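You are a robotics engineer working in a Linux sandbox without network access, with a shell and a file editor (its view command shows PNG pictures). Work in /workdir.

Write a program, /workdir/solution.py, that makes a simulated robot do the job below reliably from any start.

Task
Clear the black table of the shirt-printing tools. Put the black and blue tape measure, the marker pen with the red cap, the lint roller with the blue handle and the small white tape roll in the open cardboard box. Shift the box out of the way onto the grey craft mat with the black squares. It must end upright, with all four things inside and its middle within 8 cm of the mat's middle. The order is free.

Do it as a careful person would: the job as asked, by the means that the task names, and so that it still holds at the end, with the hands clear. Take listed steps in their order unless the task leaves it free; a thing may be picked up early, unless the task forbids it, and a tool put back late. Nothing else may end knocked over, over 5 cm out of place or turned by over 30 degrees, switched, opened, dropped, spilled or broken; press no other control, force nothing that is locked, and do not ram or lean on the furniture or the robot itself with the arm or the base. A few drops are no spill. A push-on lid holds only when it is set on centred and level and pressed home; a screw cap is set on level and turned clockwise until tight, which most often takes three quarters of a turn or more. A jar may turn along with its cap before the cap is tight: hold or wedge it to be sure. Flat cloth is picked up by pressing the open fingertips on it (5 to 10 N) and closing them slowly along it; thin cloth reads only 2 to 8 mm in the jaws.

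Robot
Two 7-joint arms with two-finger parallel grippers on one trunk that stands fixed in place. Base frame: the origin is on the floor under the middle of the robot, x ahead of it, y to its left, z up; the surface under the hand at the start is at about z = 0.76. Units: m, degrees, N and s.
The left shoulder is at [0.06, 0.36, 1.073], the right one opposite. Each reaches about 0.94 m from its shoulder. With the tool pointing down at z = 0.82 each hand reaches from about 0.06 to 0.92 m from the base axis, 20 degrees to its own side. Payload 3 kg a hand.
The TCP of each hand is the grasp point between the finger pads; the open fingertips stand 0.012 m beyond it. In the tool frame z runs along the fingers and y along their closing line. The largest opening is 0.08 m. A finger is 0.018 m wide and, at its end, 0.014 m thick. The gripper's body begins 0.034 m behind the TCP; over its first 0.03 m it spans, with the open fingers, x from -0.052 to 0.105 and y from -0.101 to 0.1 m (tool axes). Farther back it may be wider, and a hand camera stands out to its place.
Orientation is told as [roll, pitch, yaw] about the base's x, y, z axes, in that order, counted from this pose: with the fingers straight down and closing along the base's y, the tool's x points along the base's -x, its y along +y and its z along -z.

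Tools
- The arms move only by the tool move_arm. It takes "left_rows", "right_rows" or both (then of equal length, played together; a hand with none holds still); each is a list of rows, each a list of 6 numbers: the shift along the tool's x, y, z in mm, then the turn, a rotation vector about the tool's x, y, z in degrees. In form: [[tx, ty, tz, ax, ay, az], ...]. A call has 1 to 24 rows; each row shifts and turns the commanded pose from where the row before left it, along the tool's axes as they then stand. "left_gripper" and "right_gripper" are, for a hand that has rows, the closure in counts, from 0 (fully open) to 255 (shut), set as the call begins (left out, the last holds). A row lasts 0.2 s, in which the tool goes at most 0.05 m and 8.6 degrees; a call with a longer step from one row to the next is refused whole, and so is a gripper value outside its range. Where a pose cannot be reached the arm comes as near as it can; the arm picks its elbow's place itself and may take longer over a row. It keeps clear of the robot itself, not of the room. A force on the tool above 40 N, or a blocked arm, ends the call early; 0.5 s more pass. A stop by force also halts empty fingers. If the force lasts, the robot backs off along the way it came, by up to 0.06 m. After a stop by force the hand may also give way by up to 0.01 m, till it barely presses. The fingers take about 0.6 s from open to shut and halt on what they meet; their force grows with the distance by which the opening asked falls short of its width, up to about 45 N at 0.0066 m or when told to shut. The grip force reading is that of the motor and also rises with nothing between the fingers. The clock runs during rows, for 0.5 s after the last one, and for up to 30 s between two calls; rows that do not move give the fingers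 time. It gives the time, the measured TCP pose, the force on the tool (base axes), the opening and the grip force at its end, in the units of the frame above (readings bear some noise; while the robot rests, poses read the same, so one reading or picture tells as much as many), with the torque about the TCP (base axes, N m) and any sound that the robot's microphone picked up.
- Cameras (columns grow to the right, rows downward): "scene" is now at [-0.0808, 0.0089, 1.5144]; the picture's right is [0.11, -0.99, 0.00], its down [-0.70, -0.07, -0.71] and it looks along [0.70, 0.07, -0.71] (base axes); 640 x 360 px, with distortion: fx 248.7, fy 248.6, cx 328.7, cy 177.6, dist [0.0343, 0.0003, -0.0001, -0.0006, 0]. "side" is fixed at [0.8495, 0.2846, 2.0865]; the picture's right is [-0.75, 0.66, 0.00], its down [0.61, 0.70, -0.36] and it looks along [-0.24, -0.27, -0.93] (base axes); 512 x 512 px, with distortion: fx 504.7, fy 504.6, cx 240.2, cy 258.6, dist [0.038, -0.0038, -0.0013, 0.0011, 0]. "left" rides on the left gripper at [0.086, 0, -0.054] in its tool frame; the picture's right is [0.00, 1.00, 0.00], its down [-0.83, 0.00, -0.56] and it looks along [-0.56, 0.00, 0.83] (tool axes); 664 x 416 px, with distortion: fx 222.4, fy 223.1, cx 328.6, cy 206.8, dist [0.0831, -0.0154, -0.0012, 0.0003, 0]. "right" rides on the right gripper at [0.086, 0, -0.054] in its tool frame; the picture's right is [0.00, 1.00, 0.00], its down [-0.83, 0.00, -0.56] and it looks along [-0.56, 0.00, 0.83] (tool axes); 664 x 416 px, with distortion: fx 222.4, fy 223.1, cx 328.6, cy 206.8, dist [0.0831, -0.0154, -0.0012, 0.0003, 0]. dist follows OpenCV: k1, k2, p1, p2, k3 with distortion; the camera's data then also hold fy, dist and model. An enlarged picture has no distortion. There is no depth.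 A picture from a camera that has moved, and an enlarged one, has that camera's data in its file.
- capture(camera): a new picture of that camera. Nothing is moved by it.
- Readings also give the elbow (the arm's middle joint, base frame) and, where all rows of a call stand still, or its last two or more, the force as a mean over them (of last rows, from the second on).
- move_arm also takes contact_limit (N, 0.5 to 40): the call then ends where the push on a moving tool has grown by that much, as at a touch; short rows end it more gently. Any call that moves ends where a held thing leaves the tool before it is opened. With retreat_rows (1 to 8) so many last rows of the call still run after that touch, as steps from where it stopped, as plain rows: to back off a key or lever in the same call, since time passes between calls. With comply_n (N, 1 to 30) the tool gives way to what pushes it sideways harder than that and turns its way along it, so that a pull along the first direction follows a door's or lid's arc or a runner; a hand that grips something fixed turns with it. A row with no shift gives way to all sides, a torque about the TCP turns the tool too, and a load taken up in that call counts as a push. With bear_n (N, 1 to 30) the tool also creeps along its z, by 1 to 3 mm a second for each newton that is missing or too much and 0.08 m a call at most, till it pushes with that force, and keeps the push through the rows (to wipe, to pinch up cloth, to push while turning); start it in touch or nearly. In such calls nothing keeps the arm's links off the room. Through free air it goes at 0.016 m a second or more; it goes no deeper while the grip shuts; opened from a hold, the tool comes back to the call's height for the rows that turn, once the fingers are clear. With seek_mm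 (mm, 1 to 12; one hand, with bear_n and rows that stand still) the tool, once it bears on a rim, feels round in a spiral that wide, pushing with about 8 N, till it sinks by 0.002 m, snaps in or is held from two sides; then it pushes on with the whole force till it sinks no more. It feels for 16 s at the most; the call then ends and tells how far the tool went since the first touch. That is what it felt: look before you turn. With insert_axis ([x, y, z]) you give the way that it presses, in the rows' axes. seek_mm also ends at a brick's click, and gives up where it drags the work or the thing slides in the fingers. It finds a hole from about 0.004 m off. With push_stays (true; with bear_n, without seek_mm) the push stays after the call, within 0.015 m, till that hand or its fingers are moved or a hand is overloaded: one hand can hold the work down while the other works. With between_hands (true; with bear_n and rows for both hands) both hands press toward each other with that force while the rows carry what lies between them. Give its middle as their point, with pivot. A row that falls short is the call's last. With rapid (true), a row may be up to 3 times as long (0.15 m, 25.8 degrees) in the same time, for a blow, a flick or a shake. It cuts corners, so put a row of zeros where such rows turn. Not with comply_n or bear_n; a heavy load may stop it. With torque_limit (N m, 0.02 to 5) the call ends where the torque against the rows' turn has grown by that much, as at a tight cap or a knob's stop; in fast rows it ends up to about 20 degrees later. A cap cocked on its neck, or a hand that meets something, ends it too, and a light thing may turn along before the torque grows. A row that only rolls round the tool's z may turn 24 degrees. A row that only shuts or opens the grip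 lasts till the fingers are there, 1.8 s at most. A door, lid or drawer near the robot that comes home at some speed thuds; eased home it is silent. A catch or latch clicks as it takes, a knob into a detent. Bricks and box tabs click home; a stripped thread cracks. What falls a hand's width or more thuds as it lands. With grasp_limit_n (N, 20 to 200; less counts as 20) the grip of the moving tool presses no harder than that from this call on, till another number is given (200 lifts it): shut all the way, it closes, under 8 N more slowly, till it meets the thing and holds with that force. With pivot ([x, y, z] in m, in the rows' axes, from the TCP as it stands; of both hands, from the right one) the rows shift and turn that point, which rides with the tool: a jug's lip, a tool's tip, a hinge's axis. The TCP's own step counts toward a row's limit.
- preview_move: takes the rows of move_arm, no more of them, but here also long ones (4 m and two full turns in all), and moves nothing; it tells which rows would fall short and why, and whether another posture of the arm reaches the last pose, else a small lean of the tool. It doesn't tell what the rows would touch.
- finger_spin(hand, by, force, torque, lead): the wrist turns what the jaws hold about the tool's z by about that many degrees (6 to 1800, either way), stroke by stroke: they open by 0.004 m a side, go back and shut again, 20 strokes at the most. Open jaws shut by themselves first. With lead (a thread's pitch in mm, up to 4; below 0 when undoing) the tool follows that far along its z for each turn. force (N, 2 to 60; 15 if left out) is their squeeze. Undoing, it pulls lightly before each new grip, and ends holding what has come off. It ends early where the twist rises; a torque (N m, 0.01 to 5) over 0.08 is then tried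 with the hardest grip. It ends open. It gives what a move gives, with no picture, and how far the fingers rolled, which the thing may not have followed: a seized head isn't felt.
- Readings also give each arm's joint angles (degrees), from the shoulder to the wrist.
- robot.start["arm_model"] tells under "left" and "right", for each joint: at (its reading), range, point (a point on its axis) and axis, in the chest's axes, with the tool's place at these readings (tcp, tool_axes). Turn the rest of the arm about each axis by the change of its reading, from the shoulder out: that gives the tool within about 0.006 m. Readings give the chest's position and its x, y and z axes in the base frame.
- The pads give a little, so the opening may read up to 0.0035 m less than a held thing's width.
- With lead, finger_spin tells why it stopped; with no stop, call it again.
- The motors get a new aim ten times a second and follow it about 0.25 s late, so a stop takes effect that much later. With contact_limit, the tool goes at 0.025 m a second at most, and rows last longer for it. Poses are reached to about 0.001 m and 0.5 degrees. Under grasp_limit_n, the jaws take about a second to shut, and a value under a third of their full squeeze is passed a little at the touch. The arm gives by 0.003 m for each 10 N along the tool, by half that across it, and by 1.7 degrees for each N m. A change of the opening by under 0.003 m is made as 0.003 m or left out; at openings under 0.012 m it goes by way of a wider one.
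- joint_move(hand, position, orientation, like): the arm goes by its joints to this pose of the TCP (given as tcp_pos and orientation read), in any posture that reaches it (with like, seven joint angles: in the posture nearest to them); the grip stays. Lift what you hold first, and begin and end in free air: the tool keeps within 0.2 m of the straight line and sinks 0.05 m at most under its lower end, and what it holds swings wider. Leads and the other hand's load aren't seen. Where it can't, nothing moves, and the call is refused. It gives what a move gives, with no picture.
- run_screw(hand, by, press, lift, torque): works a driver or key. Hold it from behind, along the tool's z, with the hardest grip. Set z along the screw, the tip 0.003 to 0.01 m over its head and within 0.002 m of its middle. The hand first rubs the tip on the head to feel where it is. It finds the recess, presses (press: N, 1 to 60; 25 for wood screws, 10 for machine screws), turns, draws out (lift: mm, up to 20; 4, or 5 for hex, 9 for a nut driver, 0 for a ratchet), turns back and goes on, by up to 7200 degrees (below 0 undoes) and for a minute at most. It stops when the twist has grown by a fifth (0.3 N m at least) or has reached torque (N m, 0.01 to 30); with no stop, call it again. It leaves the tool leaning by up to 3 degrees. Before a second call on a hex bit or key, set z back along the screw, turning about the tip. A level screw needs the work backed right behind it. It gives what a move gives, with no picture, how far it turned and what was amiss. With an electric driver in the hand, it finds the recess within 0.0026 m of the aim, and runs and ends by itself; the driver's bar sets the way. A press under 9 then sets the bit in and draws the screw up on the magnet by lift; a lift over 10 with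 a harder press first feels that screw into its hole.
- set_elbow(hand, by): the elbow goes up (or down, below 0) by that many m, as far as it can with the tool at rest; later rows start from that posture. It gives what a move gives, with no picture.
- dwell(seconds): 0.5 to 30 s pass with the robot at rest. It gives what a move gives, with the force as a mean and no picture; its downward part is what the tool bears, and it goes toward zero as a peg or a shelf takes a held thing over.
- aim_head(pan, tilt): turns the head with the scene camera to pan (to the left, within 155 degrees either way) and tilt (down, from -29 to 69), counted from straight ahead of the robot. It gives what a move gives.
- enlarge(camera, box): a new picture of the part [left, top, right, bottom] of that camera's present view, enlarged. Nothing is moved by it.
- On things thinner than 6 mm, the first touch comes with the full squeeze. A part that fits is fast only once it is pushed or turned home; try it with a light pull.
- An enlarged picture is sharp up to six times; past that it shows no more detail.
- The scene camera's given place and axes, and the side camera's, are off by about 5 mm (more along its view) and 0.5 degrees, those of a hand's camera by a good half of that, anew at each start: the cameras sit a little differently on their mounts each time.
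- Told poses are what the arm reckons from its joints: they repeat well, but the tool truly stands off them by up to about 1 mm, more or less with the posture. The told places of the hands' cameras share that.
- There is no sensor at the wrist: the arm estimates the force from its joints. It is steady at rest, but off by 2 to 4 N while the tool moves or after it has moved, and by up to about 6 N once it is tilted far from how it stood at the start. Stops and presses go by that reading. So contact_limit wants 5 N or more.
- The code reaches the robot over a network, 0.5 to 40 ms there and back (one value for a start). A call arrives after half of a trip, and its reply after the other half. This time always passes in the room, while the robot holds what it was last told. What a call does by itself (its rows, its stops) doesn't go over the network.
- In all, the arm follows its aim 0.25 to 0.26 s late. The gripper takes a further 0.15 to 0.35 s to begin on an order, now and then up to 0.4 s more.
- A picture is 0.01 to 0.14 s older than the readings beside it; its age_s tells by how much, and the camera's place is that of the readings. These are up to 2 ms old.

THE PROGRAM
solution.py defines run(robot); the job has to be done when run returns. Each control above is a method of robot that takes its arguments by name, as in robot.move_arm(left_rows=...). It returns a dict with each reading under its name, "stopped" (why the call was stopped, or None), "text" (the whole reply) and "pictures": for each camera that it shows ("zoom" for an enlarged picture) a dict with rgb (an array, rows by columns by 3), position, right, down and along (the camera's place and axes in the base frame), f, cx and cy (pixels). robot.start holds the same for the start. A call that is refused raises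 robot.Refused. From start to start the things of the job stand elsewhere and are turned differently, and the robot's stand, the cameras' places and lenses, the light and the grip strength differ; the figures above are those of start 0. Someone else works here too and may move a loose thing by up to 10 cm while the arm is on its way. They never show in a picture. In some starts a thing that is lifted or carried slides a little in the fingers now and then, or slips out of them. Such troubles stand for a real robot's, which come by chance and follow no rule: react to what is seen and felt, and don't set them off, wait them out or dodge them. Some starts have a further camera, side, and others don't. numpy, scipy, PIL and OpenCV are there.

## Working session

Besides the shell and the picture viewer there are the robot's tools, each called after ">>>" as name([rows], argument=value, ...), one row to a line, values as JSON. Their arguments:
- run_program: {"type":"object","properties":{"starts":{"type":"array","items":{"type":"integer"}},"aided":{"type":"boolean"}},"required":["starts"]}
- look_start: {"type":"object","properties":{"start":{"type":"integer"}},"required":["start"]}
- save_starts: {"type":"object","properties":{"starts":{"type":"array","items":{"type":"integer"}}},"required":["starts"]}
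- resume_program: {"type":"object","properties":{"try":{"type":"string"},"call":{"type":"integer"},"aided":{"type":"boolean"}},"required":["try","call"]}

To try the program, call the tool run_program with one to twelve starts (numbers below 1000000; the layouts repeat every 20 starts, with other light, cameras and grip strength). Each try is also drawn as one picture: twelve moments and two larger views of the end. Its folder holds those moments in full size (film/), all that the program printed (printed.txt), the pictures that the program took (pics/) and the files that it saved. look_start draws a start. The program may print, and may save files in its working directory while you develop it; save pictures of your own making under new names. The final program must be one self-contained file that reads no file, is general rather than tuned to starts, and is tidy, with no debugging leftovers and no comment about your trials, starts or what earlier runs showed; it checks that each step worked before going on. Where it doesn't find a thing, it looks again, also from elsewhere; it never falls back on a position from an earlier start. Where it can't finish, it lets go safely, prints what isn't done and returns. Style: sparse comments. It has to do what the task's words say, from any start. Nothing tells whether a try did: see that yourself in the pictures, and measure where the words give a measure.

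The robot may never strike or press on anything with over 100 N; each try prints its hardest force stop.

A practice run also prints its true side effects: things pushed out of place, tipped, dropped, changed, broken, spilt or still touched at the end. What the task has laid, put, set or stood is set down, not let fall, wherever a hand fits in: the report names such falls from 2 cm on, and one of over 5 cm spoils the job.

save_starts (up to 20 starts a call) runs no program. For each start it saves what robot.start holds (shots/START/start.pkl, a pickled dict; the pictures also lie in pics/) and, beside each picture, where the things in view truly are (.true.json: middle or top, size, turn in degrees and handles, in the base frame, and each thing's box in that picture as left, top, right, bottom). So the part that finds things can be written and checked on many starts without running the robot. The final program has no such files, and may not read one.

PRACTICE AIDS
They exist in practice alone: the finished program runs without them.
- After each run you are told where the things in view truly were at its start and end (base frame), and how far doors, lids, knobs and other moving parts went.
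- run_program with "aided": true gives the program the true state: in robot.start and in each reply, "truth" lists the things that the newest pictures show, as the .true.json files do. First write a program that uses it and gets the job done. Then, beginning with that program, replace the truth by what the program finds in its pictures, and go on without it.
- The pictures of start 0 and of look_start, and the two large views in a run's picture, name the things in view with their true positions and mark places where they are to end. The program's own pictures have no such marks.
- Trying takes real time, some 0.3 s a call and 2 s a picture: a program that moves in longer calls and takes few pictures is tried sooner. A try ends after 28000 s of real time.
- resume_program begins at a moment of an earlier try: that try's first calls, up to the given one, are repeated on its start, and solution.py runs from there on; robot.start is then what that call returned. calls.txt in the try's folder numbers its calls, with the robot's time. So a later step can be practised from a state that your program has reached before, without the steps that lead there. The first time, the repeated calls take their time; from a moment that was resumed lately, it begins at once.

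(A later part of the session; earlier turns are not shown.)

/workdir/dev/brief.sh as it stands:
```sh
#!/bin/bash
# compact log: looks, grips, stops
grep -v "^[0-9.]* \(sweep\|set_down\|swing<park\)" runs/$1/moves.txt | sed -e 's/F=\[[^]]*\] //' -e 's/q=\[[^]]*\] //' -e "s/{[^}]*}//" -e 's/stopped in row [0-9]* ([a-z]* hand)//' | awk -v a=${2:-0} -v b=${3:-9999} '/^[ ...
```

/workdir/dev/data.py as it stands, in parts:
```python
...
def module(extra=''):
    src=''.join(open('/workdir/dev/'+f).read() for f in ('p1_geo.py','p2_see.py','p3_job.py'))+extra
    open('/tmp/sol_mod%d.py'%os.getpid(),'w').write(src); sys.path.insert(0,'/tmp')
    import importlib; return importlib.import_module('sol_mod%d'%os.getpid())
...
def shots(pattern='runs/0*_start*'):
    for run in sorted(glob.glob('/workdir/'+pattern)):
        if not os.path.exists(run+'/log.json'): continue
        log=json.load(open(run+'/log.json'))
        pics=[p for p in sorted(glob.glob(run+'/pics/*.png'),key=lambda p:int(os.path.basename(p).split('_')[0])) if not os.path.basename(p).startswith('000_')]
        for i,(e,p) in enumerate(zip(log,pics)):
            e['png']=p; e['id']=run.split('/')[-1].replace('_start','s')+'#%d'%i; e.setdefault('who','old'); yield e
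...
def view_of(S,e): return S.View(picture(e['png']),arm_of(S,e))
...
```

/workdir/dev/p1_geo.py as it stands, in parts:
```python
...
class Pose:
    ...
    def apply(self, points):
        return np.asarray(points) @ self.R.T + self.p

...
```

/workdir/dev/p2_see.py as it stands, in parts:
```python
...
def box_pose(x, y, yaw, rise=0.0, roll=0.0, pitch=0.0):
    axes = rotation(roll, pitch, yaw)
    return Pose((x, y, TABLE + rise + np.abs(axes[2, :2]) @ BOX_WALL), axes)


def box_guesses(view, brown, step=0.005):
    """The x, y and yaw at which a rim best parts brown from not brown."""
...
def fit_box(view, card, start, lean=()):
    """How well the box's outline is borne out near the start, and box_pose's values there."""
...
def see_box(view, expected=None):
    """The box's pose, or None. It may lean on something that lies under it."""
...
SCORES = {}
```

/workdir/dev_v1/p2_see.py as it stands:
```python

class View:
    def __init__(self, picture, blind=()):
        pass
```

```bash
cd /workdir; python3 - <<'EOF'
import json,numpy as np
from scipy.spatial.transform import Rotation as R
L=json.load(open('runs/014_start26/log.json'))
for i in (5,6,7,8,10,17,24,25,26,27,28):
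    l=L[i]; b=l['box']; t=l['truth'].get('open cardboard box'); m=l['truth'].get('tape measure')
    print(i,l['who'],np.round(b[0],4),R.from_matrix(b[1]).as_euler('xyz',degrees=True).round(1),t and (t['centre'],t['yaw'],t['tilt']), m and (m['centre'],m['yaw'],m['tilt']), l['shift'])
print(L[25]['truth']['open cardboard box'])
EOF
bash dev/brief.sh 014_start26 270 500 | grep -v lower_into
```

```text
5 look_over<find_box [0.683  0.0398 0.76  ] [0. 0. 0.] ([0.677, 0.045, 0.842], -90.0, 1) ([0.467, -0.299, 0.793], -134.0, 1) [0.0, 0.0, 0.0]
6 adjust_camera<pick [0.6849 0.0507 0.7696] [ 2.6 -2.4 -1.2] ([0.677, 0.045, 0.842], -90.0, 1) ([0.467, -0.299, 0.793], -134.0, 1) [0.0, 0.0, 0.0]
7 adjust_camera<pick [0.6849 0.0507 0.7696] [ 2.6 -2.4 -1.2] ([0.677, 0.045, 0.842], -90.0, 1) ([0.467, -0.299, 0.793], -134.0, 1) [0.0, 0.0, 0.0]
8 sight_grasp<pick [0.6826 0.0504 0.7696] [ 2.6 -2.4  0.3] ([0.677, 0.045, 0.842], -90.0, 1) ([0.467, -0.299, 0.793], -134.0, 1) [0.0001948174080148623, 0.001530918286790499, 1.0347970361471742e-05]
10 stow<load_next [0.6826 0.0504 0.7696] [ 2.6 -2.4  0.3] ([0.677, 0.045, 0.842], -90.0, 1) ([0.467, -0.299, 0.793], -134.0, 1) [0.0001948174080148623, 0.001530918286790499, 1.0347970361471742e-05]
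17 stow<load_next [0.687  0.054  0.7696] [ 2.6 -2.4  0.8] ([0.68, 0.049, 0.842], -90.0, 1) ([0.467, -0.299, 0.793], -134.0, 1) [0.0001948174080148623, 0.001530918286790499, 1.0347970361471742e-05]
24 stow<load_next [0.6764 0.0681 0.7696] [ 2.6 -2.4  2.1] ([0.68, 0.049, 0.842], -90.0, 1) ([0.467, -0.299, 0.793], -134.0, 1) [0.0001948174080148623, 0.001530918286790499, 1.0347970361471742e-05]
25 stow<load_next [0.6851 0.0554 0.7696] [ 2.6 -2.4  1. ] ([0.68, 0.049, 0.842], -90.0, 1) ([0.467, -0.299, 0.793], -134.0, 1) [0.0001948174080148623, 0.001530918286790499, 1.0347970361471742e-05]
26 find_mat<deliver [0.6876 0.055  0.7696] [ 2.6 -2.4  0.6] ([0.68, 0.049, 0.842], -90.0, 1) ([0.467, -0.299, 0.793], -134.0, 1) [0.0001948174080148623, 0.001530918286790499, 1.0347970361471742e-05]
27 look_over<find_box [0.6876 0.055  0.7696] [ 2.6 -2.4  0.6] ([0.68, 0.049, 0.842], -90.0, 1) ([0.467, -0.299, 0.793], -134.0, 1) [0.0001948174080148623, 0.001530918286790499, 1.0347970361471742e-05]
28 take_box<bring_box [0.6828 0.0505 0.76  ] [ 0.   0.  -0.2] ([0.68, 0.049, 0.842], -90.0, 1) ([0.467, -0.299, 0.793], -134.0, 1) [0.0001948174080148623, 0.001530918286790499, 1.0347970361471742e-05]
{'name': 'open cardboard box', 'centre': [0.68, 0.049, 0.842], 'size': [0.288, 0.227, 0.16], 'yaw': -90.0, 'tilt': 1, 'foot_top_z': [0.76, 0.923]}
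270.8 carry_box<bring_box left 12  [0.8171 0.1524 0.8932] [0.2, 0.0, -90.0] w=0.0159  
272.3 grip<bring_box left 1  [0.8176 0.1524 0.8923] [0.1, 0.2, -90.0] w=0.0699  
273.7 swing<look_over left 4  [0.8173 0.1528 1.0086] [0.1, 0.1, -90.0] w=0.0699  
276.8 swing<look_over left 13  [0.8373 0.1544 1.0956] [-0.1, 14.1, 179.8] w=0.08  
   look #29 look_over<find_box
      box 1.00 [ 1.2 -1.2] yaw 0.1 tilt 0.0 true (-90.0, 0)
      white  0.86* d0 | marker 1.03* d1 | lint r 1.02* d2 | tape m 0.00 d-1
281.3 swing<look_over left 7  [0.6113 0.0401 1.0945] [0.0, 14.2, -179.9] w=0.08  
   look #30 look_over<survey
      white  0.47 d339 | marker 0.00 d-1 | lint r 0.35 d854 | tape m 1.02* d2
288.2 swing<look_over left 24  [0.4293 0.2525 1.084 ] [-0.2, 24.5, -7.3] w=0.08  
288.9 swing<look_over left 1  [0.4201 0.2596 1.0837] [0.1, 25.1, 0.0] w=0.08  
   look #31 look_over<survey
      white  0.48 d397 | marker 0.00 d-1 | lint r 0.00 d-1 | tape m 0.38 d649
294.5 swing<look_over right 6  [ 0.4199 -0.2406  1.0852] [0.3, 24.9, 0.0] w=0.08  
   look #32 look_over<survey
      white  0.49 d404 | marker 0.00 d-1 | lint r 0.00 d-1 | tape m 1.01* d6
302.2 swing<take_box left 16  [0.8055 0.1574 1.0104] [-0.2, 0.1, -89.8] w=0.0699  
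303.1 take_box<bring_box left 2  [0.8153 0.1544 0.9489] [-0.2, 0.0, -89.7] w=0.0699  
   look #33 take_box<bring_box
      box 1.00 [-1.9  0.8] yaw 0.5 tilt 0.0 true (-90.0, 0)
306.9 take_box<bring_box left 15  [0.8231 0.1532 0.8927] [-0.2, 0.0, -89.7] w=0.0699  
308.2 grip<take_box left 1  [0.823  0.1534 0.8928] [-0.4, 0.0, -90.2] w=0.0161  
310.2 carry_box<bring_box left 4  [0.823  0.1533 0.9282] [-0.3, 0.2, -90.1] w=0.0161  
312.2 carry_box<bring_box left 7  [0.6985 0.0974 0.9286] [0.2, -0.1, -89.9] w=0.0161  
314.1 carry_box<bring_box left 7  [0.5776 0.0405 0.9282] [0.1, -0.1, -89.9] w=0.0161  
317.0 carry_box<bring_box left 12  [0.577  0.0403 0.894 ] [0.0, 0.0, -89.9] w=0.0161  
319.2 grip<bring_box left 1  [0.5775 0.0403 0.8938] [-0.2, 0.0, -90.0] w=0.0697  
320.6 swing<look_over left 4  [0.5766 0.0403 1.0102] [-0.2, -0.1, -90.0] w=0.0697  
323.7 swing<look_over left 13  [0.6057 0.04   1.0963] [-0.1, 14.0, 179.6] w=0.0798  
   look #34 look_over<find_box
      box 1.00 [-0.9 -1. ] yaw 0.2 tilt 0.0 true (-90.0, 1)
      white  0.98* d1 | marker 1.01* d1 | lint r 1.01* d3 | tape m 1.02* d2
336.7 swing<adjust_camera right 19  [0.7027 0.0408 1.0711] [-0.1, 0.0, 0.1] w=0.08  
   look #35 adjust_camera<pick
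      box 1.00 [-5.6  1.1] yaw 0.1 tilt 0.0 true (-90.0, 1)
342.4 swing<adjust_camera right 24  [0.6491 0.0406 1.0706] [-0.2, 0.2, 179.9] w=0.08  
   look #36 adjust_camera<pick
      box 1.00 [ 0.9 -2.3] yaw -0.0 tilt 0.0 true (-90.0, 1)
346.7 swing<pick right 18  [ 0.52   -0.362   1.0107] [0.1, -0.1, 46.0] w=0.08  
   look #37 sight_grasp<pick
      white  0.45 d283 | marker 0.00 d-1 | lint r 0.00 d-1 | tape m 0.99* d3
349.8 swing<pick right 3  [ 0.461  -0.3021  1.0101] [-0.2, 0.0, 45.1] w=0.0621  
351.3 pick<load_next right 5  [ 0.4614 -0.3021  0.8755] [-0.1, 0.0, 45.1] w=0.0621  
   look #38 sight_grasp<pick
      white  0.37 d474 | marker 0.00 d-1 | lint r 0.00 d-1 | tape m 1.00* d4
355.4 pick<load_next right 1  [ 0.4626 -0.3016  0.8757] [-0.1, 0.0, 47.1] w=0.0621  
358.7 pick<load_next right 14  [ 0.4623 -0.3009  0.8052] [-0.1, 0.0, 47.1] w=0.0621  
360.0 grip<pick right 1  [ 0.4623 -0.3011  0.8054] [-0.2, -0.1, 47.1] w=0.032  
361.2 pick<load_next right 9  [ 0.4622 -0.3012  0.8874] [-0.1, -0.1, 47.1] w=0.0 : the held thing left the tool; the commanded pose is 
362.7 swing<stow right 5  [ 0.461  -0.3007  1.0103] [-0.1, -0.1, 47.2] w=0.0  
363.6 swing<stow right 2  [ 0.4615 -0.3013  1.0699] [-0.2, -0.2, 47.1] w=0.0798  
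   look #39 stow<load_next
      box 0.92 [-6.1 -0.8] yaw -0.2 tilt 0.0 true (-90.0, 1)
      white  0.56 d574 | marker 0.00 d-1 | lint r 0.32 d508 | tape m 0.92* d3
366.3 swing<pick right 3  [ 0.5185 -0.3551  1.0097] [0.1, 0.0, 48.3] w=0.0798  
   look #40 sight_grasp<pick
      white  0.42 d285 | marker 0.00 d-1 | lint r 0.30 d455 | tape m 0.99* d3
369.3 swing<pick right 3  [ 0.4577 -0.3025  1.0101] [-0.2, -0.2, 45.5] w=0.0619  
370.8 pick<load_next right 5  [ 0.4582 -0.3027  0.875 ] [0.0, 0.1, 45.1] w=0.0619  
   look #41 sight_grasp<pick
      white  0.40 d473 | marker 0.00 d-1 | lint r 0.00 d-1 | tape m 1.00* d5
373.9 pick<load_next right 1  [ 0.461  -0.3019  0.8749] [0.0, 0.0, 46.6] w=0.0619  
377.2 pick<load_next right 14  [ 0.4608 -0.3014  0.8052] [0.0, 0.0, 46.6] w=0.0619  
378.8 grip<pick right 1  [ 0.4608 -0.3012  0.8051] [-0.1, 0.0, 46.6] w=0.032  
380.2 pick<load_next right 9  [ 0.4604 -0.301   0.9272] [-0.1, -0.1, 46.7] w=0.0 : the held thing left the tool; the commanded pose is 
381.4 swing<stow right 3  [ 0.4604 -0.3012  1.0095] [0.0, 0.0, 46.6] w=0.0  
382.4 swing<stow right 2  [ 0.4605 -0.3013  1.0709] [-0.2, -0.2, 46.7] w=0.0796  
   look #42 stow<load_next
      box 0.93 [-5.7 -1.2] yaw -0.3 tilt 0.0 true (-90.0, 1)
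      white  0.69 d14 | marker 0.00 d-1 | lint r 0.28 d498 | tape m 0.92* d3
385.5 swing<pick right 3  [ 0.5124 -0.3492  1.0106] [0.2, 0.1, 54.6] w=0.0796  
   look #43 sight_grasp<pick
      white  0.38 d501 | marker 0.00 d-1 | lint r 0.00 d-1 | tape m 0.97* d3
388.3 swing<pick right 3  [ 0.4473 -0.3031  1.0096] [-0.1, 0.1, 54.4] w=0.0626  
389.8 pick<load_next right 5  [ 0.4469 -0.3031  0.8754] [0.1, 0.1, 54.4] w=0.0626  
   look #44 sight_grasp<pick
      white  0.32 d476 | marker 0.00 d-1 | lint r 0.00 d-1 | tape m 1.01* d4
393.3 pick<load_next right 1  [ 0.4497 -0.3023  0.8751] [0.1, 0.1, 53.9] w=0.0626  
396.6 pick<load_next right 14  [ 0.4495 -0.3024  0.8052] [0.1, 0.1, 54.0] w=0.0626  
398.6 grip<pick right 1  [ 0.4496 -0.3024  0.8052] [0.0, 0.1, 54.0] w=0.032  
401.1 pick<load_next right 9  [ 0.4493 -0.3023  1.0103] [0.1, 0.1, 54.0] w=0.032  
405.0 swing<stow right 17  [0.6444 0.0395 1.0697] [0.0, 0.2, 179.4] w=0.032  
   look #45 stow<load_next
      box 1.00 [-2.5 -0.5] yaw 0.1 tilt 0.0 true (-90.0, 1)
417.2 grip<set_down right 1  [0.6382 0.024  0.8112] [0.0, 0.0, 179.9] w=0.0439  
422.1 swing<stow right 2  [0.6464 0.0401 1.0691] [-0.1, 0.1, 179.9] w=0.08  
   look #46 stow<load_next
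      box 1.00 [-2.1 -0.4] yaw 0.2 tilt 0.0 true (-90.0, 1)
      white  0.97* d2 | marker 1.02* d2 | lint r 1.01* d3 | tape m 1.00* d6
434.1 swing<find_mat left 12  [0.6207 0.141  1.1492] [0.4, 0.0, 0.3] w=0.0798  
   look #47 find_mat<deliver
439.8 swing<look_over left 24  [0.6038 0.0451 1.097 ] [-0.6, 13.5, -172.8] w=0.0798  
440.5 swing<look_over left 1  [0.6036 0.0403 1.0948] [-0.4, 14.2, 180.0] w=0.0798  
   look #48 look_over<find_box
      box 1.00 [-0.6 -0.4] yaw 0.4 tilt 0.0 true (-90.0, 1)
443.9 swing<take_box left 13  [0.5791 0.0405 1.0083] [0.0, 0.3, -89.2] w=0.0697  
444.8 take_box<bring_box left 2  [0.5793 0.0402 0.9484] [0.1, 0.3, -89.4] w=0.0697  
   look #49 take_box<bring_box
      box 1.00 [-2.7  7.8] yaw 0.4 tilt 0.0 true (-90.0, 1)
448.6 take_box<bring_box left 15  [0.5792 0.0408 0.8912] [0.0, 0.3, -89.4] w=0.0697  
449.9 grip<take_box left 1  [0.5791 0.0406 0.8913] [0.0, 0.3, -89.5] w=0.0159  
451.3 carry_box<bring_box left 4  [0.5792 0.0409 0.9254] [-0.5, 0.3, -89.4] w=0.0085  
453.4 carry_box<bring_box left 8  [0.7125 0.0945 0.9268] [-0.1, 0.4, -89.5] w=0.0087  
454.6 carry_box<bring_box left 12  [0.7123 0.0935 0.925 ] [0.1, 0.3, -89.5] w=0.0085 : the force on the tool changed by as much as was 
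456.1 grip<bring_box left 1  [0.7125 0.0938 0.925 ] [-0.3, 0.2, -89.7] w=0.0697  
457.2 swing<look_over left 3  [0.7123 0.0932 1.0104] [-0.3, 0.2, -89.7] w=0.0697  
460.4 swing<look_over left 13  [0.7417 0.0931 1.0957] [-0.3, 13.9, 179.5] w=0.0798  
   look #50 look_over<find_box
      box 1.00 [ 0.1 -0.4] yaw 0.4 tilt 0.0 true (-90.0, 0)
463.9 swing<take_box left 13  [0.7128 0.0931 1.0095] [-0.3, 0.0, -89.9] w=0.0697  
464.8 take_box<bring_box left 2  [0.7125 0.0938 0.9499] [-0.2, 0.1, -90.0] w=0.0697  
   look #51 take_box<bring_box
      box 1.00 [-2.7  3.7] yaw 0.7 tilt 0.0 true (-90.0, 0)
468.6 take_box<bring_box left 15  [0.7122 0.0936 0.8927] [-0.3, 0.1, -90.1] w=0.0697  
470.0 grip<take_box left 1  [0.7123 0.0937 0.8927] [-0.5, 0.1, -89.9] w=0.0161  
471.3 carry_box<bring_box left 4  [0.7121 0.0939 0.9284] [-0.4, 0.0, -90.1] w=0.0161  
472.7 carry_box<bring_box left 4  [0.7784 0.1187 0.9282] [-0.3, 0.1, -90.2] w=0.0161  
474.6 carry_box<bring_box left 3  [0.818  0.1528 0.9282] [-0.4, 0.0, -90.1] w=0.0161  
477.5 carry_box<bring_box left 12  [0.8182 0.1527 0.8934] [-0.3, 0.1, -90.1] w=0.0161  
479.8 grip<bring_box left 1  [0.8185 0.1531 0.8933] [0.0, -0.1, -90.1] w=0.0697  
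481.1 swing<look_over left 4  [0.8185 0.1531 1.0092] [0.0, -0.1, -90.1] w=0.0697  
484.3 swing<look_over left 13  [0.8383 0.1553 1.0958] [0.0, 14.0, 179.7] w=0.0796  
   look #52 look_over<find_box
      box 1.00 [ 0.7 -0.2] yaw 0.2 tilt 0.0 true (-90.0, 0)
      white  0.99* d1 | marker 1.02* d2 | lint r 1.01* d2 | tape m 1.01* d3
```

```bash
cd /workdir; bash dev/brief.sh 014_start31 225 365 | cut -c1-118; echo; bash dev/brief.sh 014_start31 0 16
```

```text
225.8 swing<pick right 3  [ 0.38   -0.358   1.0092] [0.5, 23.8, -56.6] w=0.062  
227.3 pick<load_next right 5  [ 0.3474 -0.3071  0.8738] [0.2, 23.9, -56.6] w=0.062  
   look #26 sight_grasp<pick
      white  0.48 d547 | marker 0.00 d-1 | lint r 0.00 d-1 | tape m 0.87* d5
230.2 pick<load_next right 1  [ 0.3486 -0.3092  0.8743] [0.3, 23.9, -58.7] w=0.062  
233.9 pick<load_next right 16  [ 0.3331 -0.2829  0.8036] [0.3, 23.8, -58.6] w=0.062  
235.7 grip<pick right 1  [ 0.3332 -0.2829  0.8036] [0.2, 23.8, -58.6] w=0.032  
237.2 pick<load_next right 9  [ 0.3582 -0.3242  0.914 ] [-0.1, 23.9, -58.8] w=0.0 : the held thing left the tool; the 
238.5 swing<stow right 4  [ 0.3798 -0.3611  1.0103] [-0.1, 23.9, -58.9] w=0.0  
239.8 swing<stow right 4  [ 0.358  -0.3242  1.0704] [-0.1, -0.1, -58.7] w=0.08  
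   look #27 stow<load_next
      box 0.00 [-395.6 -535.2] yaw -76.5 tilt 3.8 true (-91.0, 1)
      white  0.44 d289 | marker 0.00 d-1 | lint r 0.27 d690 | tape m 0.79* d2
242.9 swing<pick right 5  [ 0.4266 -0.3058  1.0103] [0.0, 18.4, -27.3] w=0.08  
   look #28 sight_grasp<pick
      white  0.38 d607 | marker 0.00 d-1 | lint r 0.00 d-1 | tape m 0.79* d3
247.6 swing<pick right 13  [ 0.3717 -0.2505  1.0101] [-0.2, 24.0, 62.9] w=0.08  
249.3 pick<load_next right 6  [ 0.3397 -0.3133  0.8517] [-0.1, 24.1, 63.0] w=0.08  
   look #29 sight_grasp<pick
      white  0.00 d-1 | marker 0.00 d-1 | lint r 0.00 d-1 | tape m 0.89* d2
252.6 pick<load_next right 1  [ 0.3405 -0.3106  0.8513] [-0.2, 24.0, 60.2] w=0.08  
256.3 pick<load_next right 16  [ 0.325  -0.3378  0.7806] [-0.2, 24.0, 60.2] w=0.08  
258.1 grip<pick right 1  [ 0.325  -0.3375  0.7808] [-0.1, 23.9, 59.9] w=0.0718  
259.8 pick<load_next right 11  [ 0.3523 -0.2902  0.9035] [0.0, 23.7, 60.1] w=0.0495 : the held thing left the tool; th
261.1 swing<stow right 4  [ 0.3757 -0.2499  1.0101] [0.1, 23.7, 60.1] w=0.0  
264.1 swing<stow right 11  [0.6536 0.0502 1.0697] [-0.1, 0.1, 13.1] w=0.0  
   look #30 stow<load_next
      box 0.39 [31.4 -0.5] yaw -0.7 tilt 3.8 true (-91.0, 1)
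273.8 swing<look_over left 24  [0.5582 0.0726 1.0989] [-0.3, 13.1, -173.3] w=0.0796  
274.5 swing<look_over left 1  [0.5588 0.0519 1.0965] [0.0, 13.9, 179.7] w=0.0796  
   look #31 look_over<find_box
      box 1.00 [-1.4 -1. ] yaw -0.9 tilt 0.0 true (-91.0, 1)
276.2 swing<stow right 2  [ 0.3598 -0.4195  1.0703] [0.1, 0.0, 0.0] w=0.08  
   look #32 stow<load_next
      box 0.91 [ 1.9 -3.2] yaw -1.2 tilt 0.0 true (-91.0, 1)
      white  0.26 d550 | marker 0.00 d-1 | lint r 0.23 d490 | tape m 0.85* d1
285.7 swing<pick right 6  [ 0.413  -0.245   1.0095] [-0.3, 6.0, -28.2] w=0.08  
   look #33 sight_grasp<pick
      white  0.34 d562 | marker 0.00 d-1 | lint r 0.00 d-1 | tape m 0.89* d3
290.5 swing<pick right 12  [ 0.3775 -0.2619  1.0101] [-0.1, 12.1, 61.7] w=0.08  
292.2 pick<load_next right 6  [ 0.3612 -0.2917  0.8506] [-0.1, 12.2, 61.5] w=0.08  
   look #34 sight_grasp<pick
      white  0.00 d-1 | marker 0.00 d-1 | lint r 0.00 d-1 | tape m 0.90* d2
295.5 pick<load_next right 1  [ 0.3619 -0.2881  0.8507] [-0.1, 12.1, 61.4] w=0.08  
299.0 pick<load_next right 15  [ 0.3549 -0.3012  0.7802] [0.0, 12.2, 61.4] w=0.08  
300.8 grip<pick right 1  [ 0.3547 -0.3012  0.7802] [-0.1, 12.1, 61.4] w=0.0718  
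303.3 pick<load_next right 10  [ 0.3762 -0.2622  0.9888] [0.0, 11.9, 61.5] w=0.0 : the held thing left the tool; the c
304.0 swing<stow right 1  [ 0.3782 -0.2584  1.0102] [0.0, 11.8, 61.5] w=0.0  
304.9 swing<stow right 2  [ 0.3762 -0.2623  1.0698] [0.1, 0.0, 61.7] w=0.08  
   look #35 stow<load_next
      box 0.56 [ 0.4 -3.6] yaw -1.9 tilt 0.0 true (-91.0, 1)
      white  0.53 d292 | marker 0.00 d-1 | lint r 0.00 d-1 | tape m 0.85* d2
310.2 swing<pick right 13  [ 0.4557 -0.1915  1.0106] [0.0, 0.1, -32.5] w=0.08  
   look #36 sight_grasp<pick
      white  0.48 d288 | marker 0.43 d58 | lint r 0.00 d-1 | tape m 0.92* d3
315.7 swing<pick right 12  [ 0.4134 -0.2605  1.0101] [-0.1, -0.2, 57.5] w=0.08  
317.4 pick<load_next right 6  [ 0.4143 -0.2604  0.852 ] [0.1, 0.0, 57.5] w=0.08  
   look #37 sight_grasp<pick
      white  0.00 d-1 | marker 0.00 d-1 | lint r 0.00 d-1 | tape m 0.92* d1
321.3 pick<load_next right 1  [ 0.4145 -0.2568  0.8516] [0.1, 0.0, 56.5] w=0.08  
324.6 pick<load_next right 14  [ 0.414  -0.2571  0.781 ] [0.1, 0.0, 56.5] w=0.08  
326.2 grip<pick right 1  [ 0.4139 -0.2573  0.7809] [0.1, 0.0, 56.5] w=0.0718  
328.9 pick<load_next right 10  [ 0.4134 -0.2569  1.0104] [0.1, 0.3, 56.6] w=0.0718  
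331.8 swing<stow right 11  [0.6458 0.0423 1.0701] [0.2, 0.2, 29.0] w=0.0718  
   look #38 stow<load_next
      box 0.79 [ 0.4 -5.8] yaw -1.1 tilt 0.0 true (-91.0, 1)
333.2 lower_into_box<set_down right 3  [0.6439 0.0396 0.9906] [0.2, 0.0, 29.0] w=0.0718  
338.5 lower_into_box<set_down right 24  [0.6441 0.0405 0.8707] [0.1, 0.1, 29.0] w=0.0718  
339.6 lower_into_box<set_down right 3  [0.6529 0.0639 0.8702] [0.1, 0.1, 29.0] w=0.0718  
343.7 lower_into_box<set_down right 21  [0.6531 0.0649 0.8103] [0.1, 0.0, 29.0] w=0.0718 : the force on the tool chang
345.1 lower_into_box<set_down right 12  [0.6534 0.0646 0.8098] [0.0, 0.0, 29.0] w=0.0718 : the force on the tool chang
346.0 grip<set_down right 1  [0.6534 0.0648 0.8098] [0.0, -0.1, 29.0] w=0.08  
351.2 swing<stow right 2  [0.6445 0.0387 1.0691] [0.0, -0.1, 29.0] w=0.08  
   look #39 stow<load_next
      box 0.97 [-0.2 -0.3] yaw -0.3 tilt 0.0 true (-90.0, 1)
      white  0.77* d0 | marker 0.00 d-1 | lint r 0.91* d2 | tape m 0.81* d5
361.4 swing<find_mat left 12  [0.6225 0.1413 1.1485] [0.4, 0.4, -0.2] w=0.0796  
   look #40 find_mat<deliver

5.7 swing<find_mat left 7  [0.6197 0.1414 1.1505] [0.0, 0.1, 0.2] w=0.08  
   look #0 find_mat<<module>
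      box 0.14 [392.2 484.8] yaw -47.2 tilt 0.0 true (-90.0, 4)
12.5 swing<look_over left 24  [0.4366 0.1002 1.0992] [-0.2, 13.3, -173.0] w=0.08  
13.2 swing<look_over left 1  [0.4294 0.1001 1.0975] [-0.2, 14.2, 180.0] w=0.08  
   look #1 look_over<find_box
      box 0.99 [-0.  -0.9] yaw 0.2 tilt 4.5 true (-90.0, 4)
```

```bash
cd /workdir; cat dev/data.py dev/t_box.py dev/r_box.py; cat dev/t_things.py dev/r_things.py
```

```text
import json,glob,os,cv2,numpy as np,types,sys
def module(extra=''):
    src=''.join(open('/workdir/dev/'+f).read() for f in ('p1_geo.py','p2_see.py','p3_job.py'))+extra
    open('/tmp/sol_mod%d.py'%os.getpid(),'w').write(src); sys.path.insert(0,'/tmp')
    import importlib; return importlib.import_module('sol_mod%d'%os.getpid())
def picture(png):
    d=json.load(open(png[:-4]+'.json')); d['rgb']=cv2.imread(png)[:,:,::-1].copy(); return d
def shots(pattern='runs/0*_start*'):
    for run in sorted(glob.glob('/workdir/'+pattern)):
        if not os.path.exists(run+'/log.json'): continue
        log=json.load(open(run+'/log.json'))
        pics=[p for p in sorted(glob.glob(run+'/pics/*.png'),key=lambda p:int(os.path.basename(p).split('_')[0])) if not os.path.basename(p).startswith('000_')]
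        for i,(e,p) in enumerate(zip(log,pics)):
            e['png']=p; e['id']=run.split('/')[-1].replace('_start','s')+'#%d'%i; e.setdefault('who','old'); yield e
def arm_of(S,e):
    a=types.SimpleNamespace(width=e['width'],frame=S.Pose(e['tcp'],S.rotation(*e['rpy'])),load=None,camera_shift=np.array(e.get('shift',[0,0,0.])),name=e['hand'])
    if e['load'] and e['width']>0.008: a.load=types.SimpleNamespace(name=e['load'][0],pose=S.Pose(e['load'][1],np.array(e['load'][2])))
    return a
def view_of(S,e): return S.View(picture(e['png']),arm_of(S,e))
def true_box(S,e):
    t=e['truth'].get('open cardboard box')
    if not t: return None
    R=S.rotation(pitch=t['tilt'] if t['tilt']>1 else -0.6*t['tilt'],yaw=S.wrap(t['yaw']+90,180))
    return S.Pose(np.array(t['centre'])+R@[0.003,0.002,-0.08],R)
def true_pose(S,e,n):
    t=e['truth'].get(n)
    if not t or 'yaw' not in t: return None
    R=S.rotation(yaw=t['yaw']); h=t['foot_top_z'][1]-t['foot_top_z'][0]
    if n==S.MEASURE and h<0.05: R=R@S.rotation(roll=90)
    if n==S.RING and h>0.04: R=R@S.rotation(roll=90)
    return S.Pose(t['centre'],R)
def box_hull(S,box):
    return box.apply(np.vstack([S.outline(S.BOX_RIM,S.BOX_HEIGHT,1),S.outline(S.BOX_WALL,0,1),S.outline(S.BOX_RIM+0.014,0.065,1)]))
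import sys; sys.path.insert(0,'/workdir/dev')
import os; os.environ['OMP_NUM_THREADS']=os.environ['OPENBLAS_NUM_THREADS']='1'
from data import *
import pickle,time,multiprocessing as mp
cv2.setNumThreads(1)
S=module()
def one(e):
    v=view_of(S,e); T=true_box(S,e); prior=None
    if e['box'] and e['who'].split('<')[0] in('take_box','stow'): prior=S.Pose(e['box'][0],np.array(e['box'][1]))
    t=time.time(); P=S.see_box(v,prior); t=time.time()-t
    sc,B=S.SCORES['box']; who=e['who'].replace('<<module>','')
    if who.startswith('stow'): who+=' '+str(e['load'] and e['load'][0])
    return dict(id=e['id'],who=who,score=sc,P=(B.p,B.R),T=T and (T.p,T.R),seen=P is not None,t=t,tilted=S.SCORES['tilted'][1],hand=e['hand'],rpy=e['rpy'])
if __name__=='__main__':
    L=[e for p in sys.argv[1:] for e in shots(p)]
    with mp.Pool(2) as p: R=p.map(one,L,chunksize=4)
    pickle.dump(R,open('/tmp/box.pkl','wb')); np.set_printoptions(precision=2,suppress=True,linewidth=200)
    print('time',np.percentile([r['t'] for r in R],[50,100]))
    for r in R:
        P=S.Pose(*r['P']); r['d']=999; r['dy']=0; r['dt']=0
        if r['T']:
            T=S.Pose(*r['T']); r['v']=(P.apply([0,0,.08])-T.apply([0,0,.08]))[:2]*1000; r['d']=np.linalg.norm(r['v']); r['dy']=abs(S.wrap(P.yaw-T.yaw,180)); r['dt']=abs(P.tilt-T.tilt)
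    for w in dict.fromkeys(r['who'] for r in R):
        G=[r for r in R if r['who']==w]; ok=[r for r in G if r['seen'] and r['d']<15]
        print(w,len(G),'ok',len(ok))
        if ok: print('   score',np.percentile([r['score'] for r in ok],[0,10,50]),'d',np.percentile([r['d'] for r in ok],[50,90,100]),'mean',np.mean([r['v'] for r in ok],0),'yaw',np.percentile([r['dy'] for r in ok],[50,100]),'tilt',np.percentile([r['dt'] for r in ok],[50,90,100]))
        print('   false',[(r['id'],round(r['score'],2),round(r['d'])) for r in G if r['seen'] and r['d']>=15][:8])
        if not w.startswith(('sight','old')): print('   missed',[(r['id'],round(r['score'],2),round(r['d'])) for r in G if not r['seen']][:8])
import sys; sys.path.insert(0,'/workdir/dev')
from data import *
import pickle
S=module(); R={r['id']:r for r in pickle.load(open('/tmp/box.pkl','rb'))}; last=None
for e in shots():
    r=R.get(e['id'])
    if not r or not r['T'] or not r['who'].startswith(('stow','look_over<find_box')) or e['id'].startswith('010s2'): continue
    if e['truth']['open cardboard box']['tilt']!=1 or r['who'].endswith('None'): continue
    T=true_box(S,e); B=S.Pose(*r['P']); d=(B.apply([0,0,.16])-T.apply([0,0,.16]))[:2]*1000
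    run=e['id'].split('#')[0]
    if run!=last: print('\n'+run,end=' '); last=run
    print('| %s%4d %+.1f %+.1f %.2f'%(e['hand'][0],e['rpy'][2],*d,r['score']),end=' ')
import sys; sys.path.insert(0,'/workdir/dev')
import os; os.environ['OMP_NUM_THREADS']=os.environ['OPENBLAS_NUM_THREADS']='1'
from data import *
import pickle,time,multiprocessing as mp
cv2.setNumThreads(1)
S=module()
def expected(e):
    if not e['who'].startswith('sight'): return {}
    rng=np.random.default_rng(1)
    return {k:S.Pose(np.array(p)+[*rng.normal(0,0.004,2),0],np.array(R)) for k,(p,R) in e['loose'].items()}
def one(e):
    v=view_of(S,e); box=true_box(S,e)
    if box is None: return []
    t=time.time(); S.SCORES.clear(); seen=S.see_things(v,box,expected(e)); t=time.time()-t
    hull=v.covered([S.box_body(box)]); opening=v.covered([box.apply(S.outline(S.BOX_INNER,0.16,1))])
    out=[]
    for n in S.ORDER:
        sc,P=S.SCORES.get(n,(0,None)); T=true_pose(S,e,n); vis=0; inb=False; ang=90
        if T is not None and T.p[2]<0.83:
            inb=bool(np.all(np.abs(box.inverse().apply(T.p)[:2])<S.BOX_INNER) and T.p[2]>0.772 and box.tilt<1)
            pts=T.apply(S.SPHERES[n][:,:3]); vis=float(v.sample(v.clear&(opening if inb else ~hull),pts[None]).mean())
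            ang=np.degrees(np.arctan2(S.flat_distance(T.p,v.camera.p),v.camera.p[2]-0.76))
        out.append(dict(id=e['id'],who=e['who'],png=e['png'],name=n,score=float(sc),seen=n in seen,P=P and (P.p,P.R),T=T and (T.p,T.R),vis=vis,inb=inb,ang=ang,t=t,tcpz=e['tcp'][2]))
    return out
if __name__=='__main__':
    L=[e for p in sys.argv[1:] for e in shots(p)]
    with mp.Pool(2) as p: R=sum(p.map(one,L,chunksize=4),[])
    pickle.dump(R,open('/tmp/things.pkl','wb'))
import pickle,numpy as np,sys
R=pickle.load(open('/tmp/things.pkl','rb')); np.set_printoptions(precision=2,suppress=True,linewidth=200)
print('time',np.percentile([r['t'] for r in R],[50,90,100]))
def hd(v): return np.degrees(np.arctan2(v[1],v[0]))
for r in R:
    r['d']=np.hypot(*(r['P'][0]-r['T'][0])[:2])*1000 if r['P'] and r['T'] else 999
    r['dy']=0; r['st']=True
    if r['P'] and r['T']:
        a,b=r['P'][1],r['T'][1]; r['st']=abs(abs(a[2,2])-abs(b[2,2]))<0.5
        per={'white tape roll':1e-3 if abs(b[2,2])>.5 else 180,'tape measure':180 if abs(b[2,2])>.5 else 90}.get(r['name'],360)
        r['dy']=abs((hd(a[:,0])-hd(b[:,0])+per/2)%per-per/2)
for n in dict.fromkeys(r['name'] for r in R):
    print('==',n)
    for inb in (False,True):
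        G=[r for r in R if r['name']==n and r['vis']>0.85 and r['ang']<55 and r['inb']==inb]
        ok=[r for r in G if r['d']<15 and r['st']]
        if not ok: continue
        print(' inbox' if inb else ' table',len(G),'located',len(ok),'accepted',sum(r['seen'] for r in ok),'score',np.percentile([r['score'] for r in ok],[0,2,10,50]),'d',np.percentile([r['d'] for r in ok],[50,90,100]),'yaw',np.percentile([r['dy'] for r in ok],[50,90,100]))
        if len(sys.argv)>1+inb: print('    missed',[(r['id'],round(r['score'],2),round(r['d']),round(r['ang'])) for r in G if not(r['d']<15 and r['st'] and r['seen'])][:20])
    F=sorted([r for r in R if r['name']==n and r['P'] and (r['d']>=15 or not r['st'] or r['dy']>15)],key=lambda r:-r['score'])
    print('  false',[(r['id'],round(r['score'],2),round(r['d']),round(r['dy']),round(r['vis'],1),'in' if r['inb'] else '', '' if r['st'] else 'stance') for r in F[:10]])
```

```bash
cd /workdir; cat > dev/t_lean.py <<'EOF'
import sys; sys.path.insert(0,'/workdir/dev')
import os; os.environ['OMP_NUM_THREADS']=os.environ['OPENBLAS_NUM_THREADS']='1'
from data import *
import multiprocessing as mp
cv2.setNumThreads(1)
S=module()
def one(e):
    v=view_of(S,e); t=e['truth'].get('open cardboard box')
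    if not t: return None
    S.see_box(v); card=S.SCORES['card'][0]
    starts=S.box_guesses(v,card[...,0])
    a=max((S.fit_box(v,card,(*s,0,0,0)) for s in starts),key=lambda f:f[0])
    b=max((S.fit_box(v,card,(*s,0),(0,0)) for s in starts+[a[1][:3]]),key=lambda f:f[0])
    def err(f): return np.linalg.norm((S.box_pose(*f[1]).apply([-0.003,-0.002,0.08])-t['centre'])[:2])*1000
    return e['id'],t['tilt'],t['foot_top_z'][1],round(a[0],2),np.round(a[1][3:],3),round(err(a),1),round(b[0],2),round(b[1][3],3),round(err(b),1)
if __name__=='__main__':
    L=[e for p in sys.argv[1:] for e in shots(p) if e['who'].startswith('look_over<find_box')]
    with mp.Pool(2) as p: R=[r for r in p.map(one,L,chunksize=4) if r]
    np.set_printoptions(suppress=True,precision=3)
    print(len(R))
    for r in sorted(R,key=lambda r:r[1]):
        if r[1]>1 or np.hypot(*r[4][1:])>1.3: print(*r)
EOF
python3 dev/t_lean.py 'runs/01[0124]_*'
```

```text
123
012s7#29 0 0.922 1.0 [ 0.     1.248 -0.447] 1.0 1.0 0.003 0.7
014s21#29 0 0.922 0.88 [ 0.002 -1.386  0.972] 2.2 0.87 0.007 1.5
014s25#5 0 0.92 0.98 [-0.004  2.821 -0.058] 8.2 0.99 0.001 8.3
014s25#6 0 0.92 1.0 [-0.002  1.378 -0.057] 5.9 1.0 0.001 5.7
014s29#33 0 0.922 1.0 [0.    2.569 0.259] 1.3 1.0 0.006 0.8
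010s10#5 1 0.923 1.0 [-0.001  1.525 -0.768] 2.2 1.0 0.003 2.4
010s10#25 1 0.923 1.0 [-0.     1.332 -0.707] 1.4 1.0 0.003 1.5
010s16#5 1 0.923 1.0 [ 0.001  1.221 -0.821] 2.2 1.0 0.005 1.8
010s16#23 1 0.923 1.0 [ 0.     1.252 -0.696] 1.6 1.0 0.004 1.2
011s9#5 1 0.923 1.0 [-0.001  1.324 -0.293] 3.7 1.0 0.003 3.4
012s14#8 1 0.923 0.99 [ 0.001  1.166 -1.029] 2.1 0.98 0.005 2.3
012s14#30 1 0.923 1.0 [-0.     1.517 -0.983] 1.7 1.0 0.004 1.9
012s7#5 1 0.923 1.0 [ 0.001  1.369 -0.706] 2.6 1.0 0.005 2.0
014s21#5 1 0.924 1.0 [ 0.003  1.111 -0.926] 4.8 1.0 0.007 5.6
014s23#30 1 0.923 1.0 [-0.005  0.86  -1.255] 2.3 1.0 -0.002 1.3
014s25#26 1 0.923 1.0 [ 0.001  1.462 -0.582] 0.8 1.0 0.005 0.9
014s25#28 1 0.923 1.0 [ 0.001  1.266 -0.566] 0.5 1.0 0.005 0.5
014s26#5 1 0.923 0.95 [-0.004  2.578 -2.393] 1.4 0.9 0.003 0.9
014s26#27 1 0.923 0.97 [-0.001  1.262 -1.414] 1.2 0.92 0.003 0.5
014s26#34 1 0.923 1.0 [ 0.    1.27 -0.5 ] 0.9 1.0 0.004 1.3
014s29#6 1 0.923 1.0 [ 0.004  1.188 -1.02 ] 6.3 1.0 0.008 5.4
014s29#31 1 0.923 1.0 [ 0.002  1.03  -1.117] 1.3 1.0 0.005 1.8
014s31#5 1 0.923 1.0 [-0.013  3.23  -1.928] 2.8 0.98 -0.003 2.3
014s31#31 1 0.923 1.0 [-0.009  1.005 -1.542] 0.7 1.0 -0.004 1.7
014s31#41 1 0.923 0.99 [-0.009  0.85  -2.473] 2.0 1.0 -0.003 1.0
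014s36#5 1 0.923 0.92 [-0.008  1.126 -1.329] 3.4 0.98 -0.004 4.4
014s20#1 3 0.939 0.97 [0.    3.417 0.91 ] 2.2 0.96 0.008 2.9
011s11#1 4 0.94 0.98 [ 0.002  5.55  -0.031] 1.9 0.97 0.013 3.0
011s9#1 4 0.939 0.97 [-0.001  5.345  0.   ] 2.5 0.97 0.009 1.4
012s14#1 4 0.941 0.97 [0.002 2.049 3.98 ] 2.2 0.89 0.013 5.0
014s29#1 4 0.939 0.99 [ 0.004  4.079 -0.62 ] 5.7 0.84 0.014 4.9
014s29#2 4 0.939 0.98 [0.004 5.377 0.137] 5.5 0.95 0.014 4.8
014s31#1 4 0.94 0.99 [-0.008  4.469 -0.241] 0.9 0.86 0.002 1.9
010s16#1 5 0.941 0.97 [0.002 5.072 0.07 ] 1.5 0.96 0.012 0.6
012s15#1 5 0.939 0.98 [-0.006 -0.     5.324] 3.1 0.8 0.002 2.1
014s36#1 5 0.941 0.99 [-0.007  4.505 -0.108] 4.6 0.83 0.002 5.0
011s1#1 6 0.942 1.0 [0.001 0.607 6.235] 3.9 0.78 0.012 9.2
011s1#5 6 0.941 0.98 [0.002 1.073 5.517] 2.8 0.8 0.013 6.6
011s1#6 6 0.941 1.0 [ 0.001 -0.698  5.943] 2.6 0.77 0.012 7.7
011s6#1 6 0.94 0.98 [-0.     0.636  5.532] 5.1 0.79 0.011 10.2
012s12#1 6 0.941 0.96 [ 0.002 -0.415  6.099] 2.3 0.72 0.014 8.3
014s21#1 6 0.942 0.98 [ 0.005 -0.082  6.064] 3.8 0.73 0.015 1.5
014s26#1 6 0.94 0.99 [-0.001  0.614  6.383] 0.9 0.74 0.011 5.1
```

```bash
cd /workdir; cat > dev/t_moves.py <<'EOF'
import json,glob,sys,numpy as np
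for run in sorted(glob.glob('/workdir/'+sys.argv[1])):
    L=json.load(open(run+'/log.json')); last={}; out=[]
    for i,e in enumerate(L):
        b=e['truth'].get('open cardboard box')
        for n,t in e['truth'].items():
            if n in('sticky roll',): continue
            p=np.array(t['centre'])
            if n in last:
                j,q,yaw=last[n]; d=np.linalg.norm(p-q)
                whos={L[k]['who'].split('<')[0] for k in range(j,i)}
                inbox=b and np.all(np.abs(p-b['centre'])[:2]<[.1,.13]) and b['tilt']<2 and p[2]>.772
                carried='take_box' in whos and (n=='open cardboard box' or inbox)
                if d>0.012 and p[2]<0.86 and q[2]<0.86 and not carried and not (inbox and n!='open cardboard box'):
                    out.append(f"{n[:8]} #{j}({L[j]['who'][:10]})->#{i} {d*1000:.0f}mm to {p[:2]}")
            last[n]=i,p,t['yaw']
    print(run.split('/')[-1],' | '.join(out))
EOF
python3 dev/t_moves.py 'runs/01[124]_*'
```

```text
011_start1 open car #3(look_over<)->#4 50mm to [0.558 0.11 ] | tape mea #22(sight_gras)->#23 30mm to [ 0.345 -0.246]
011_start11 
011_start22 white ta #7(sight_gras)->#8 68mm to [0.285 0.259]
011_start6 marker p #4(take_box<b)->#5 14mm to [0.416 0.117] | white ta #7(sight_gras)->#8 24mm to [0.381 0.447] | white ta #10(sight_gras)->#11 24mm to [0.363 0.431] | white ta #13(sight_gras)->#14 13mm to [0.374 0.424] | marker p #20(sight_gras)->#21 22mm to [0.4   0.102]
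011_start8 
011_start9 marker p #11(sight_gras)->#12 54mm to [0.497 0.276] | open car #14(stow<load_)->#15 14mm to [0.668 0.023]
012_start12 
012_start14 open car #3(look_over<)->#4 68mm to [0.588 0.063] | marker p #3(look_over<)->#4 38mm to [0.485 0.177]
012_start15 
012_start7 
014_start20 
014_start21 
014_start23 
014_start24 
014_start25 open car #3(look_over<)->#4 75mm to [0.464 0.14 ] | tape mea #7(take_box<b)->#8 48mm to [ 0.515 -0.075]
014_start26 marker p #4(take_box<b)->#5 19mm to [0.42  0.122] | marker p #13(sight_gras)->#14 73mm to [0.44  0.052] | tape mea #41(sight_gras)->#42 12mm to [ 0.453 -0.298]
014_start28 white ta #8(sight_gras)->#9 18mm to [0.339 0.414] | white ta #9(sight_gras)->#10 56mm to [0.295 0.449] | lint rol #22(sight_gras)->#23 30mm to [0.32  0.136] | lint rol #25(sight_gras)->#26 168mm to [0.473 0.067] | tape mea #34(sight_gras)->#35 25mm to [ 0.315 -0.114]
014_start29 white ta #10(sight_gras)->#11 106mm to [0.445 0.494]
014_start30 tape mea #22(sight_gras)->#23 68mm to [ 0.375 -0.405] | tape mea #25(sight_gras)->#26 17mm to [ 0.374 -0.422]
014_start31 tape mea #26(sight_gras)->#27 60mm to [ 0.324 -0.34 ] | tape mea #29(sight_gras)->#30 48mm to [ 0.354 -0.303] | tape mea #34(sight_gras)->#35 75mm to [ 0.413 -0.257]
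014_start33 
014_start36 
```

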